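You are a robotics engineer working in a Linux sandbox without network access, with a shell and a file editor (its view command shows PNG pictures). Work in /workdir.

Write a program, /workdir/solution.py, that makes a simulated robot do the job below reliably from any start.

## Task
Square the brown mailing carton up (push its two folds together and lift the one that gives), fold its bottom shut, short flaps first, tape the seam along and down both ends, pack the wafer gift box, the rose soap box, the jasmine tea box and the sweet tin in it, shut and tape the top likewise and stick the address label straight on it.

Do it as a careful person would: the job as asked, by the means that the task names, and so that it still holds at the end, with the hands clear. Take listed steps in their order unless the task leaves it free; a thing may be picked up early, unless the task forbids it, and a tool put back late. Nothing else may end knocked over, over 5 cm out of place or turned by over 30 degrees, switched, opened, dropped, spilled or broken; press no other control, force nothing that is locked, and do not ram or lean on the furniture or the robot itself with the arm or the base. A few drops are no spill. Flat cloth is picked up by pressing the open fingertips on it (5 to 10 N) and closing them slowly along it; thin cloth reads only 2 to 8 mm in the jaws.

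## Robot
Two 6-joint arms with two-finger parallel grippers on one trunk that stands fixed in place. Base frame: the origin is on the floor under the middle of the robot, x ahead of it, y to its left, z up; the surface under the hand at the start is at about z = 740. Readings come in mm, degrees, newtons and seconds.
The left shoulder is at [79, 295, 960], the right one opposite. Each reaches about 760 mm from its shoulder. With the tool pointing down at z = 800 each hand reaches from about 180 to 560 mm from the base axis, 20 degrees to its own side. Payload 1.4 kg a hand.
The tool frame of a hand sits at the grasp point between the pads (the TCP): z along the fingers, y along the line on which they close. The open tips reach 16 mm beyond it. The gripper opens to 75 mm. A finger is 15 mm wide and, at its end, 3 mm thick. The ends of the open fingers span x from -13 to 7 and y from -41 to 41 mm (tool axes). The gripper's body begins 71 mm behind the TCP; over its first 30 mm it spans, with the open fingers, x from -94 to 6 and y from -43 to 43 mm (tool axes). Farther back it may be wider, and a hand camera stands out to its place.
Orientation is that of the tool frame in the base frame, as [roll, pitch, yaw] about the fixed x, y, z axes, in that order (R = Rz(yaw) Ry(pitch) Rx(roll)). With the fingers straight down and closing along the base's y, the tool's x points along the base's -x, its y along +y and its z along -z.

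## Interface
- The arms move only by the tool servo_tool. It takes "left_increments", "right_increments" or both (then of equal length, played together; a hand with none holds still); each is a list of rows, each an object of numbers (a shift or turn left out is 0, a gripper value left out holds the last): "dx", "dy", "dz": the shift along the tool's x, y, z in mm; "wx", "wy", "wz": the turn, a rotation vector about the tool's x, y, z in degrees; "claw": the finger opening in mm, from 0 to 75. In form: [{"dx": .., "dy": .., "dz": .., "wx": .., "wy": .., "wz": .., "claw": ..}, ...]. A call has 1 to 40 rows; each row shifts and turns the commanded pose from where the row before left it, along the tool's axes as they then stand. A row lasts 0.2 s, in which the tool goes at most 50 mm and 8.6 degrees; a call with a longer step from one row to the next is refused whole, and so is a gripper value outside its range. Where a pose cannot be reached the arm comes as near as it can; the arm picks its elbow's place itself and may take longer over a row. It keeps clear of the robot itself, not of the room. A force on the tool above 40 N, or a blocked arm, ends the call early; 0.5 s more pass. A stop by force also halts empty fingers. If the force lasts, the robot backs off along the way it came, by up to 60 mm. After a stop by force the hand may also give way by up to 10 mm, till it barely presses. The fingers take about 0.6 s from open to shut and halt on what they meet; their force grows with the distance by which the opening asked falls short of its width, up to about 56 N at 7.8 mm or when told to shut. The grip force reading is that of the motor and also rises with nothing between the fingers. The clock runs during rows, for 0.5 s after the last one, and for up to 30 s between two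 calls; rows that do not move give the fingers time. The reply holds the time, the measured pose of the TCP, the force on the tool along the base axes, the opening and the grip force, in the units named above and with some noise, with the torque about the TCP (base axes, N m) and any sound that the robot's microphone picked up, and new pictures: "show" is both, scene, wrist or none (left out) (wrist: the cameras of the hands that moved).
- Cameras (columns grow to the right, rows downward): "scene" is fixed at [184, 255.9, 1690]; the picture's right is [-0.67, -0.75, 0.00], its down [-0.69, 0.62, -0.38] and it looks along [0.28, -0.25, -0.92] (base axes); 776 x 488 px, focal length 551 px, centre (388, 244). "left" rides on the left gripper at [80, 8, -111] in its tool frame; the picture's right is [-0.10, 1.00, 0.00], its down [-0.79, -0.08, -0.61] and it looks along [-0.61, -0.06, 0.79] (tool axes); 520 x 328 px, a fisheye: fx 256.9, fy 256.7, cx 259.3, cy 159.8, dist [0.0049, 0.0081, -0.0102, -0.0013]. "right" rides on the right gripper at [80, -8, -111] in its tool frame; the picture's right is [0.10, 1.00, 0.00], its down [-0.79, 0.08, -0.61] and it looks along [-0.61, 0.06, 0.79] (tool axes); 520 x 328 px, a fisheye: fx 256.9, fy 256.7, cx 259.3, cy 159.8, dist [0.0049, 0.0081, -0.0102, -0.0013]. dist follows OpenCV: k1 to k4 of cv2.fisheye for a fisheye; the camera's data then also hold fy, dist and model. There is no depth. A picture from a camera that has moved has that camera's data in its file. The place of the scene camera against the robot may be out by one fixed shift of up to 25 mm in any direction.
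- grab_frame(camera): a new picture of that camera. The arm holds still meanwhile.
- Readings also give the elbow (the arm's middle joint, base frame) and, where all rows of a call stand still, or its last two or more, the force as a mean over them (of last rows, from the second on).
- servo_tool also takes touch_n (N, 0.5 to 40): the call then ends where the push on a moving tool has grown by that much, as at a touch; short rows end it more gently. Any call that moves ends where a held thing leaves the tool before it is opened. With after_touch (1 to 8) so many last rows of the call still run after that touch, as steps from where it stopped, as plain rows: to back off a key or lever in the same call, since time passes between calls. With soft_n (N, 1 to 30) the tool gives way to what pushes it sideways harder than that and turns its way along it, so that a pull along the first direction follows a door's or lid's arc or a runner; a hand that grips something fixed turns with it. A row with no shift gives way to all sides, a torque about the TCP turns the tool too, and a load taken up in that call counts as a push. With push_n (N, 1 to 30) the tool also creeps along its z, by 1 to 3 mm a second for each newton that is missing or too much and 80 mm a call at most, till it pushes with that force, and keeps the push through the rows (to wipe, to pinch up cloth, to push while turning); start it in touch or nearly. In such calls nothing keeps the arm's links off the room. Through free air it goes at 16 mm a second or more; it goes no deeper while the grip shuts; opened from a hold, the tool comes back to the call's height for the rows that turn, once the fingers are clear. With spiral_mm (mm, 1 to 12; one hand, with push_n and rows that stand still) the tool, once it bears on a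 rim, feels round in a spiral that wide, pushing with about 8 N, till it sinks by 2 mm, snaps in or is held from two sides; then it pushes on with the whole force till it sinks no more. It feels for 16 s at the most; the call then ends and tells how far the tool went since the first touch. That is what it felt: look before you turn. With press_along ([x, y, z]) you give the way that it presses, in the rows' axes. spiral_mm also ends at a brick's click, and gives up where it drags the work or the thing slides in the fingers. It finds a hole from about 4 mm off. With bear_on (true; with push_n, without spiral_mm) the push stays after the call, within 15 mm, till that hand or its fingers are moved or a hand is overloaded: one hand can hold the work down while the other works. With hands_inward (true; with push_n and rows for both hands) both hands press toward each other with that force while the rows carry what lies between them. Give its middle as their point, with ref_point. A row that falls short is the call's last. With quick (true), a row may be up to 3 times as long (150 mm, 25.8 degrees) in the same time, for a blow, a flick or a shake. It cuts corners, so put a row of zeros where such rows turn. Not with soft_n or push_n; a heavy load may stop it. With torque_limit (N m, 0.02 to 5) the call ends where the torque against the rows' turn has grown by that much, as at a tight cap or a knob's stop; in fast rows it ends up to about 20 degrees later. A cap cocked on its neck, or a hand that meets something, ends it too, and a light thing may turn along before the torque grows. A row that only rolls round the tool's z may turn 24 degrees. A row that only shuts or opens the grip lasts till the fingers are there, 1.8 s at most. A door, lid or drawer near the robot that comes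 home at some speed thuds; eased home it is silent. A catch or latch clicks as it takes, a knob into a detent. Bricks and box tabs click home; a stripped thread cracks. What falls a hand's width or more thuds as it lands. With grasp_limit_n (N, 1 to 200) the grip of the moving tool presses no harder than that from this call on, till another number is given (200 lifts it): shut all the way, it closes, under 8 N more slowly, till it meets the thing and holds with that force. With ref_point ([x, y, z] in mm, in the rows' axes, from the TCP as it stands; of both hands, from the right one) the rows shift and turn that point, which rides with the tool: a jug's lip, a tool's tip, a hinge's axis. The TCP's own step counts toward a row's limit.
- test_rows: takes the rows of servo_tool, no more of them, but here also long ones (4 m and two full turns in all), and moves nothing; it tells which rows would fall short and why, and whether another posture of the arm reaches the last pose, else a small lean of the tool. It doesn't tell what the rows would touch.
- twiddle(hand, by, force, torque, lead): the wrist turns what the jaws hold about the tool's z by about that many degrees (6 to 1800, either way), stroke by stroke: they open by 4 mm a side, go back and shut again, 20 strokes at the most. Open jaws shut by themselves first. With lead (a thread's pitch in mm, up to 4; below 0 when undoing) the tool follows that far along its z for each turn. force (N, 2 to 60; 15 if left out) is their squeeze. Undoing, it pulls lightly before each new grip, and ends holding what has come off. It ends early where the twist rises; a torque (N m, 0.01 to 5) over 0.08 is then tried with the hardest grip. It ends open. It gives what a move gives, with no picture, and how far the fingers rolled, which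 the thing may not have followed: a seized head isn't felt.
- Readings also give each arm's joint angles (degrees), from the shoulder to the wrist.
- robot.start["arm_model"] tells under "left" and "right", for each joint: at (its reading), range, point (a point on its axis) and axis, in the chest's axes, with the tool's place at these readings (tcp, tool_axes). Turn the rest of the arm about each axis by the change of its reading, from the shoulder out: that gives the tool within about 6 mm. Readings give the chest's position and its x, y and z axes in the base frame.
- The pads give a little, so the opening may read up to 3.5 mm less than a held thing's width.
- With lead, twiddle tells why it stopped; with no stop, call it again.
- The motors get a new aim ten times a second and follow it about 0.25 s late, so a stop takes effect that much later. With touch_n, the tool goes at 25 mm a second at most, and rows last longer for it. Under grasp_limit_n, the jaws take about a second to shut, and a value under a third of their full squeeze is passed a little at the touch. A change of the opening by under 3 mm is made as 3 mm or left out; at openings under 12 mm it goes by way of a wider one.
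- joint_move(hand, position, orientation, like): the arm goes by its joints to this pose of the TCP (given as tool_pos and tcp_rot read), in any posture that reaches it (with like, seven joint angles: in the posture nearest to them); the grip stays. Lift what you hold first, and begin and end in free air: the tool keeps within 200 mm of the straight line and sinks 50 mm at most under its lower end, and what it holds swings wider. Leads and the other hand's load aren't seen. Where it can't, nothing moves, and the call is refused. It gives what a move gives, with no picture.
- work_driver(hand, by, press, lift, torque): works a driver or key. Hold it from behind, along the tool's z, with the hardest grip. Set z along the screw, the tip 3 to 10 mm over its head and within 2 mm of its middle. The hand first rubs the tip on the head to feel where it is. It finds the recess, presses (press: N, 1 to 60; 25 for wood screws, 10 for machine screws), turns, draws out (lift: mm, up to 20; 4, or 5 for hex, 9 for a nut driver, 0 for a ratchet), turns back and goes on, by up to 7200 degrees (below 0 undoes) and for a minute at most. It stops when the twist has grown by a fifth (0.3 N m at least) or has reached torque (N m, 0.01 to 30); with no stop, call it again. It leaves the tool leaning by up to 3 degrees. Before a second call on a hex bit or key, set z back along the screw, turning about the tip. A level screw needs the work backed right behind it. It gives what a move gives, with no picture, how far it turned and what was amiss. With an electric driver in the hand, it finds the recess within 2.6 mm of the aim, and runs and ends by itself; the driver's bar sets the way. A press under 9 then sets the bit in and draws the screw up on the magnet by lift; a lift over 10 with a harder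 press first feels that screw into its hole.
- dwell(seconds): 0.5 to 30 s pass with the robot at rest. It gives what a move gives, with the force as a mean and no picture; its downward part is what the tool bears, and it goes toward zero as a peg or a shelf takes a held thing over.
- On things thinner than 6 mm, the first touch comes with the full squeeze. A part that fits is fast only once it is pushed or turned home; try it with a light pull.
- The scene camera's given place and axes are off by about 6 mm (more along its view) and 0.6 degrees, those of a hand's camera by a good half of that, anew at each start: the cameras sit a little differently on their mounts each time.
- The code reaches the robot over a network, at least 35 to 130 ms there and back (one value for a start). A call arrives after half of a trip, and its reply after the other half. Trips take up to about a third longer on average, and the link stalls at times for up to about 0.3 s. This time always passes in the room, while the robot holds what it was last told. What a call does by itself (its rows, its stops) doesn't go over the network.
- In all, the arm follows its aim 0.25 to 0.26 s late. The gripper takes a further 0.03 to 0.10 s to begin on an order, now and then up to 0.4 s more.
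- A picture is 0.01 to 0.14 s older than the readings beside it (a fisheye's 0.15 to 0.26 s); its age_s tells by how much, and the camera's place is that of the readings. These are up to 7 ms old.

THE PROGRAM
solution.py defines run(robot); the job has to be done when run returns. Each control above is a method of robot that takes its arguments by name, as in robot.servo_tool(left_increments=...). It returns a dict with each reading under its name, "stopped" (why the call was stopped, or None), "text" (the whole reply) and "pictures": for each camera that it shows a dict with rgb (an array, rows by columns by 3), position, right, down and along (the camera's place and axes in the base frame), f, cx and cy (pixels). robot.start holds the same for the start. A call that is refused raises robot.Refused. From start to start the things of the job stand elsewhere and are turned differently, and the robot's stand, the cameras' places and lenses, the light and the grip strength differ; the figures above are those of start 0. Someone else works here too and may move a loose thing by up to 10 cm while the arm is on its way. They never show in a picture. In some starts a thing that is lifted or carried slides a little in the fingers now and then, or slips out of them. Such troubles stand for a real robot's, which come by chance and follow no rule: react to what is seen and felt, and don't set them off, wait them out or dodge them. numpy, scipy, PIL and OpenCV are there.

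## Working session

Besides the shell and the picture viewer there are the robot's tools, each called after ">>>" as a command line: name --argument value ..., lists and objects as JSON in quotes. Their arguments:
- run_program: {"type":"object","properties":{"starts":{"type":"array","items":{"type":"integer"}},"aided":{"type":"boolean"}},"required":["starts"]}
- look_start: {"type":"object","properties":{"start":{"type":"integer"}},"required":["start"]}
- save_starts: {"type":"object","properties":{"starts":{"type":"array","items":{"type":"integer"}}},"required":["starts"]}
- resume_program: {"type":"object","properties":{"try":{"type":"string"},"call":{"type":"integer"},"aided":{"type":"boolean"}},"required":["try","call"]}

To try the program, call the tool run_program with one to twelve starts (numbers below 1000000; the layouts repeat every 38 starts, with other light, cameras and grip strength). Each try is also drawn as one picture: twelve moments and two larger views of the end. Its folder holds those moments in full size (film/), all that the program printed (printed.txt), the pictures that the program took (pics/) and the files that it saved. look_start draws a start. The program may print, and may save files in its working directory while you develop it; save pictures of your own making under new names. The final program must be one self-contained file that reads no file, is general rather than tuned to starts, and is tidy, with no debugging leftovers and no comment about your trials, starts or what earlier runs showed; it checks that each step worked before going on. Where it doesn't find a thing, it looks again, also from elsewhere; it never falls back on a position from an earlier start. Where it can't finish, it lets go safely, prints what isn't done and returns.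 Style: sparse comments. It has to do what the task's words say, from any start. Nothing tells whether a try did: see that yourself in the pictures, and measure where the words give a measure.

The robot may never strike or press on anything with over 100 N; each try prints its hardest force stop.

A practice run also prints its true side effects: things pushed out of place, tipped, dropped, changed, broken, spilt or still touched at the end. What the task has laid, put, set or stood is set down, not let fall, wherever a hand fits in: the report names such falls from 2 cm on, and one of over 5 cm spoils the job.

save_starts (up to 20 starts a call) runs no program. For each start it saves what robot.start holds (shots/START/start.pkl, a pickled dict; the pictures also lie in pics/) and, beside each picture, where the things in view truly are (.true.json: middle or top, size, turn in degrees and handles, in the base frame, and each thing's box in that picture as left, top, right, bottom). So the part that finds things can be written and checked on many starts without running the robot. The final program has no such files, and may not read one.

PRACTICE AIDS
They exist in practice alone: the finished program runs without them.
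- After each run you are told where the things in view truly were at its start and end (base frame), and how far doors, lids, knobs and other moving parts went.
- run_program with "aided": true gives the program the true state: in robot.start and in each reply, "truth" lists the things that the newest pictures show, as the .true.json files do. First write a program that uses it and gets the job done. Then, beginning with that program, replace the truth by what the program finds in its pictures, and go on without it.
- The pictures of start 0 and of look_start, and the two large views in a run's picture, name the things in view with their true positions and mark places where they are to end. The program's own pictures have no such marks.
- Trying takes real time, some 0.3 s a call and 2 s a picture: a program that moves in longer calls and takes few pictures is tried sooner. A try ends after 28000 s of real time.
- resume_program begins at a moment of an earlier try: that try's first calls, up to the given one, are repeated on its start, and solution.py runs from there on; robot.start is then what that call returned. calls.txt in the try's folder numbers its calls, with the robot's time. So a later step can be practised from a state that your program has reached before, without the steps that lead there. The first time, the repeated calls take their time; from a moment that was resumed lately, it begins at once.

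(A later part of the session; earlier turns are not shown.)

```bash
cd /workdir && ls && cat src/bench.py
```

```text
< truncated lines 81-153 >
...12, corners.max(0) - 12)]

    def forget(self, name):
        del self.eyes.places[name], self.room.solids[name]
        self.eyes.doubts[name] = LIES.get(name)

    def park(self, *hands, place=PARKED):
        for h in hands:
            if not near(self.arms.aim[h], stance(h, *place), 5, 5):
                self.arms.travel(h, stance(h, *place), claw=None if self.arms.load[h] else 75, rest=1)

    def make_way(self, hand, poses):
        """Parks the other hand clear of these poses."""
        def gap(place):
            other = self.arms.balls(OTHER[hand], solve(OTHER[hand], stance(OTHER[hand], *place))[0])
            return balls_gap(self.arms.balls(hand, solve(hand, poses)[0]), other).min()

        self.park(OTHER[hand], place=max((PARKED, ASIDE), key=lambda place: min(gap(place), 40)))

    def survey(self):
        """Looks over the table from several postures, and learns from that where everything is."""
        readings = []
        for left, right in ((AHEAD, AHEAD), (INWARD, OUTWARD), (OUTWARD, INWARD), (PARKED, PARKED)):
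            self.arms.move({LEFT: stance(LEFT, *left), RIGHT: stance(RIGHT, *right)}, claw=75, rest=2, show="wrist")
            readings.append(self.arms.reading)
        self.take_stock(readings)
        for name, T in list(self.eyes.places.items()):
            self.note(name, T)
        for name in SHAPES.keys() - self.eyes.places.keys() - {"leaflet"}:
            self.look(name)
        return True

    def take_stock(self, readings):
        arms, eyes = self.arms, self.eyes

        def views():
            return [eyes.view("scene", readings[-1])] + [eyes.view(h, r) for r in readings for h in HANDS]

        eyes.reset()
        eyes.learn_mounts(readings)
        guess = eyes.candidates("flat carton", SHAPES["flat carton"], views())[0]
        eyes.learn_colours(views(), guess)
        if not any(eyes.locate("flat carton", [view], guess) for view in views()):
            raise Trouble("the carton is not to be seen")
        eyes.learn_colours(views(), eyes.places["flat carton"])
        eyes.learn_flaws(views(), (32, 24, 16, 10, 6))
        for name in SHAPES:
            eyes.locate(name, views(), eyes.places.get(name))
        share = eyes.learn_flaws(views(), (8, 5, 3, 2, 2))
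        print('survey share', share)
        if share < 0.4:
            raise Trouble("the pictures do not agree")
        arms.aim = {h: arms.at(h) for h in HANDS}
        eyes.learn_table(views())

    def glance(self, name, cameras=("scene", *HANDS), guess=None):
        views = [self.eyes.view(camera) for camera in cameras]
        found = self.eyes.locate(name, views, self.eyes.places.get(name) if guess is None else guess)
        if found:
            self.note(name, found["T"])
        return found

    def look(self, name, cameras=("scene", *HANDS), guess=None):
        """Where a thing is now. If it does not show from here, the free hands look from elsewhere."""
        found = self.glance(name, cameras, guess)
        for place in ELSEWHERE:
            if found:
                break
            for h in HANDS:
                if h in cameras and not self.arms.load[h] and (place is PARKED or self.arms.ease(h, stance(h, *place)) > 3):
                    self.park(h, place=place)
            found = self.glance(name, guess=guess) or self.eyes.locate(name, [self.eyes.view(c) for c in ("scene", *HANDS)])
        if not found:
            raise Trouble("the %s is not to be seen" % name)
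        self.note(name, found["T"])
        return found["T"]

    def look_round(self):
        self.park(*HANDS)
        for name in (*LIES, "feeder"):
            if name in self.eyes.places or name == "gun":
                self.glance(name)

    def elbow_room(self, points, *skip):
        return self.room.gap(points + 30 * UP, 0, ("table", "robot", *skip))

    def footprint(self, name, T):
        corners = self.eyes.shapes[name].outline
        outline = np.vstack([np.linspace(a, b, int(norm(b - a) / 30) + 1, endpoint=False)
                             for a, b in zip(corners, np.roll(corners, 1, 0))] + [corners.mean(0)])
        return apply(T, np.c_[outline, np.zeros(len(outline))])

    def out_of_way(self, name, T):
        """How far a thing here is from the space that the carton needs."""
        points = self.footprint(name, T)
        return np.min([norm(points - self.spot[:3, 3]) - 135] + [block_gap(b, points) for b in self.reserved], (0, -1))

    def room_for(self, name, T):
        points = self.footprint(name, T)
        return np.min([self.eyes.on_table(points), self.elbow_room(points, name), self.out_of_way(name, T)], 0)

    def gape(self, name):
        return min(self.eyes.shapes[name].width + 34, 75)

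    def grip_ease(self, name, hand, tools):
        """The ease of tool poses at a thing. It is lower near those at which a grip has failed."""
        ease = self.arms.ease(hand, np.stack([tools, raised(tools, 70)], -3), (name,), self.gape(name), other=False)
        for T in (T for h, T in self.failed if h == hand):
            alike = (norm((tools - T)[..., :3, 3]) < 25) & (norm((tools - T)[..., :3, :3]).max(-1) < 0.2)
            ease = np.where(alike, np.minimum(ease, 4) - 3, ease)
        return ease

    def hover(self, name, hand, above):
        """Goes to a pose in a thing's frame, and tells whether the thing is still there. In doubt, a look from afar decides."""
        planned, shape = self.eyes.places[name], self.eyes.shapes[name]

        def unmoved():
            return near(self.eyes.places[name], planned, 20, 10) and self.eyes.shapes[name] is shape

        self.arms.travel(hand, planned @ above, claw=75, rest=1)
        found = self.glance(name, ("scene", hand))
        if not (found and (unmoved() or found["merit"] > 20)):
            self.park(hand)
            self.look(name)
            if unmoved():
                self.arms.travel(hand, self.eyes.places[name] @ above)
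        self.eyes.doubts[name] = LIES[name]
        return unmoved()

    def pick(self, name, hand, grip, lift=60):
        """Takes a thing by a grip in its own frame, and tells whether that worked."""
        if not self.hover(name, hand, raised(grip, 70)):
            return False
        arms, T, shape = self.arms, self.eyes.places[name], self.eyes.shapes[name]
        self.failed.append((hand, T @ grip))
        arms.go(hand, raised(T @ grip, 42), claw=self.gape(name), speed=100)
        arms.settle(hand, T @ grip, 2.5)
        if near(arms.at(hand), T @ grip, 7, 6) and -5 < arms.grip(hand, 0, grasp_limit_n=shape.squeeze) - shape.width < 12:
            arms.load[hand] = dict(shape.load(grip), name=name, taken=T)
            self.failed.pop()
            self.homes.setdefault(name, T)
            self.forget(name)
        else:
            arms.grip(hand, 75)
        arms.go(hand, raised(T @ grip, lift if arms.load[hand] else 70), speed=100)
        return bool(arms.load[hand])

    def draw_near(self, name):
        """Draws a good that lies too far out for a grip toward an arm, with one finger's pad on its top edge."""
        arms, T, shape = self.arms, self.eyes.places[name], self.eyes.shapes[name]
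        out = {h: T[:2, 3] - (60, 300 * SIDE[h]) for h in HANDS}
        height = shape.corners[:, 2].max()
        opening = min(height - 8, 30)

        def way(hand, skew, lean, twist):
            line = placed(*T[:2, 3], atan(*out[hand][::-1]) + skew) @ pose((-100, 0, height))
            local = inv(T @ shape.lie) @ raised(line, -10)
            edge = line @ pose((shape.parts[0].hit(local[:3, 3], local[:3, 0]), 0, 0))
            points = [(-15, 0, 50), (-15, 0, 9), (12, 0, 9), (12, 0, 0), (-45, 0, 0), (-50, 0, 50)]
            return edge @ tips(points, down(0, lean) @ rz(twist)) @ pose((0, -np.sign(twist) * opening / 2, 0))

        def slant(style):
            """The pad gets farthest onto the top if the hand comes steeply, and square to a side."""
            hand, skew, lean, _ = style
            return abs(wrap(atan(*out[hand][::-1]) + skew - heading(T), 90)) + lean

        eases = {style: arms.ease(style[0], way(*style), (name,), opening, other=False)
                 for style in product(HANDS, (0, -15, 15, -30, 30), (54, 62, 46), (-80, 80))}
        if min(map(norm, out.values())) < 650 or max(eases.values()) < -4:
            return False
        style = choose(sorted(eases, key=slant), eases.get, "draw it near", 2)
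        hand, path = style[0], way(*style)
        self.make_way(hand, path)
        if self.hover(name, hand, inv(T) @ raised(path[0], 45)):
            arms.go(hand, path[0], claw=opening, speed=60)
            arms.go(hand, [*path[1:3], *pressing(hand, path[3:5], -3.5 * UP)], speed=35)
            arms.go(hand, path[5])
        self.park(hand)
        return True

    def put(self, hand, T, drag=False):
        arms, load = self.arms, self.arms.load[hand]
        name, goal = load["name"], T @ load["grip"]
        if drag:
            arms.go(hand, raised(goal, 6), speed=60, turn=25)
        else:
            arms.travel(hand, raised(goal, 60))
            arms.settle(hand, raised(goal, 14), 4)
        arms.load[hand] = None
        arms.go(hand, raised(arms.aim[hand], -7 if drag else -15), speed=50, rest=1)
        arms.grip(hand, self.gape(name))
        if T[2, 2] > 0.99:
            self.note(name, T, self.eyes.shapes[name])
            return arms.go(hand, raised(goal, 70), speed=150)
        clear = goal @ pose(-45 * UP)
        arms.go(hand, [clear, raised(clear, 110)], speed=80)
        self.park(hand)

    def grips(self, name, askew=False):
        """Grips in the thing's frame that keep clear of it, with what speaks against each. They reach past the tin's axis."""
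        shape = self.eyes.shapes[name]
        slants = [(-30, -20, -10, 0, 10, 20, 30), (-24, -12, 0, 12, 24)] if askew else [[0], [0]]
        hold, turn, lean, roll, skew = np.array(list(product(range(len(shape.holds)), shape.turns, (-15, 0, 12, 25, 38, 50), *slants))).T
        grips = pose(R=rz(turn * (hold > 0))) @ tips(np.array(shape.holds)[hold], down(skew + turn * (hold == 0), lean, roll))
        if name == "sweet tin":
            grips[:, :2, 3] += 12 * grips[:, :2, 2]
        balls = hand_balls(RIGHT, self.gape(name))
        clear = np.min([block_gap(b, apply(raised(grips, z), balls[:, :3])) - balls[:, 3]
                        for b in shape.blocks(pose()) for z in (0, 10)], (0, -1)) > -3
        return grips[clear], (0.3 * hold + np.abs(lean - 12) / 200 + 1.5 * askew + (roll ** 2 + skew ** 2) / 900)[clear]

    def plan_shift(self, name, T, wanted):
        """The first of the cheapest series of regrips that ends at a wanted place, or that tips a fallen thing over."""
        tipped = self.eyes.shapes[name].tipped
        places = placed(*np.mgrid[100:700:35, -700:560:35, 0:360:15].reshape(3, -1)) @ pose(R=rz(heading(T)))
        crowded = worry(self.room_for(name, places) / 3 - (4 if tipped is None else 10), 5)
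        places, crowded = places[crowded < np.inf], crowded[crowded < np.inf]
        if tipped is None:
            places, crowded = np.vstack([places, [self.homes.get(name, T)]]), np.r_[crowded, 3]
            to_go = crowded + wanted(places)
        else:
            places, crowded, to_go = np.vstack([places, places @ tipped]), np.r_[crowded, crowded], np.r_[crowded + np.inf, crowded]
        ways = [(h, grip, cost, worry(self.grip_ease(name, h, places @ grip))) for h in HANDS for grip, cost in zip(*self.grips(name))]
        for _, _, cost, strain in ways * 3:
            to_go = np.minimum(to_go, crowded + strain + 1 + cost + (strain + to_go).min())
        far = norm(places[:, :2, 3] - T[:2, 3]) + 1.5 * norm(rotvec(T[:3, :3].T @ places[:, :3, :3]))
        to_go += far / 1500
        moves = [(cost + worry(self.grip_ease(name, h, T @ grip)) + strain + to_go, places, h, grip, False) for h, grip, cost, strain in ways]
        close = (far < 130) & (places[:, 2, 2] > 0.99)
        grips, costs = self.grips(name, askew=True)
        for h in HANDS if close.any() else ():
            first = costs + worry(self.grip_ease(name, h, T @ grips))
            moves += [(first[k] + worry(self.grip_ease(name, h, places[close] @ grips[k])) + to_go[close], places[close], h, grips[k], True)
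                      for k in np.argsort(first)[:25]]
        totals, places, hand, grip, drag = min(moves, key=lambda move: move[0].min())
        print('   shift', name, hand, 'drag' * drag, 'cost %.1f' % totals.min(), np.int_(T[:2, 3]), int(heading(T)), '->', np.int_(places[totals.argmin()][:2, 3]), int(heading(places[totals.argmin()])), 'z', grip[:3, 2])
        return totals.min(), hand, grip, places[totals.argmin()], drag

    def bring(self, name, wanted):
        """Moves a thing till it lies on its proper face at a place that costs little. Grips that are askew only drag it."""
        moves, drawn = 0, None
        for _ in range(9):
            T = self.look(name)
            if self.eyes.shapes[name].tipped is None and wanted(T[None])[0] < 0.7 + 0.6 * moves:
                return moves
            cost, hand, grip, goal, drag = self.plan_shift(name, T, wanted)
            unfit = name == "sweet tin" or drawn is not None and near(T, drawn, 10, 20)
            if cost > (30 if unfit else 6) and name in GOODS and self.draw_near(name):
                drawn = T
                continue
            if cost == np.inf:
                raise Trouble("no room or reach to move the " + name)
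            self.make_way(hand, np.array([T, goal]) @ grip)
            if self.pick(name, hand, grip, 6 if drag else 60):
                self.failed += [(hand, T @ grip)] * drag
                self.put(hand, goal, drag)
                moves += 1
        raise Trouble("the %s cannot be brought to its place" % name)

    def let_go(self):
        """Backs off, puts down what is held, and parks the hands."""
        arms = self.arms
        for h in (RIGHT, LEFT):
            with suppress(Trouble):
                opening = min(arms.opening(h) + 16, 75) if arms.shut[h] and not arms.load[h] else None
                arms.go(h, arms.at(h), claw=opening)
                if self.room.gap(*arms.balls(h), ("robot",)) < 60:
                    ways = [raised(arms.at(h) @ pose(-back * UP), up) for back, up in ((20, 75), (25, 40), (45, 10), (0, 45), (20, 0))]
                    arms.go(h, choose(ways, lambda T: arms.motors(h, T)[1], "back off", 1), speed=80)
        for h in (LEFT, RIGHT):
            with suppress(Trouble):
                if arms.load[h] and "taken" in arms.load[h]:
                    self.put(h, arms.load[h]["taken"])
                self.park(h)
        for h in HANDS:
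            with suppress(Trouble):
                self.park(h)
            arms.jump(h, stance(h, *PARKED))
```

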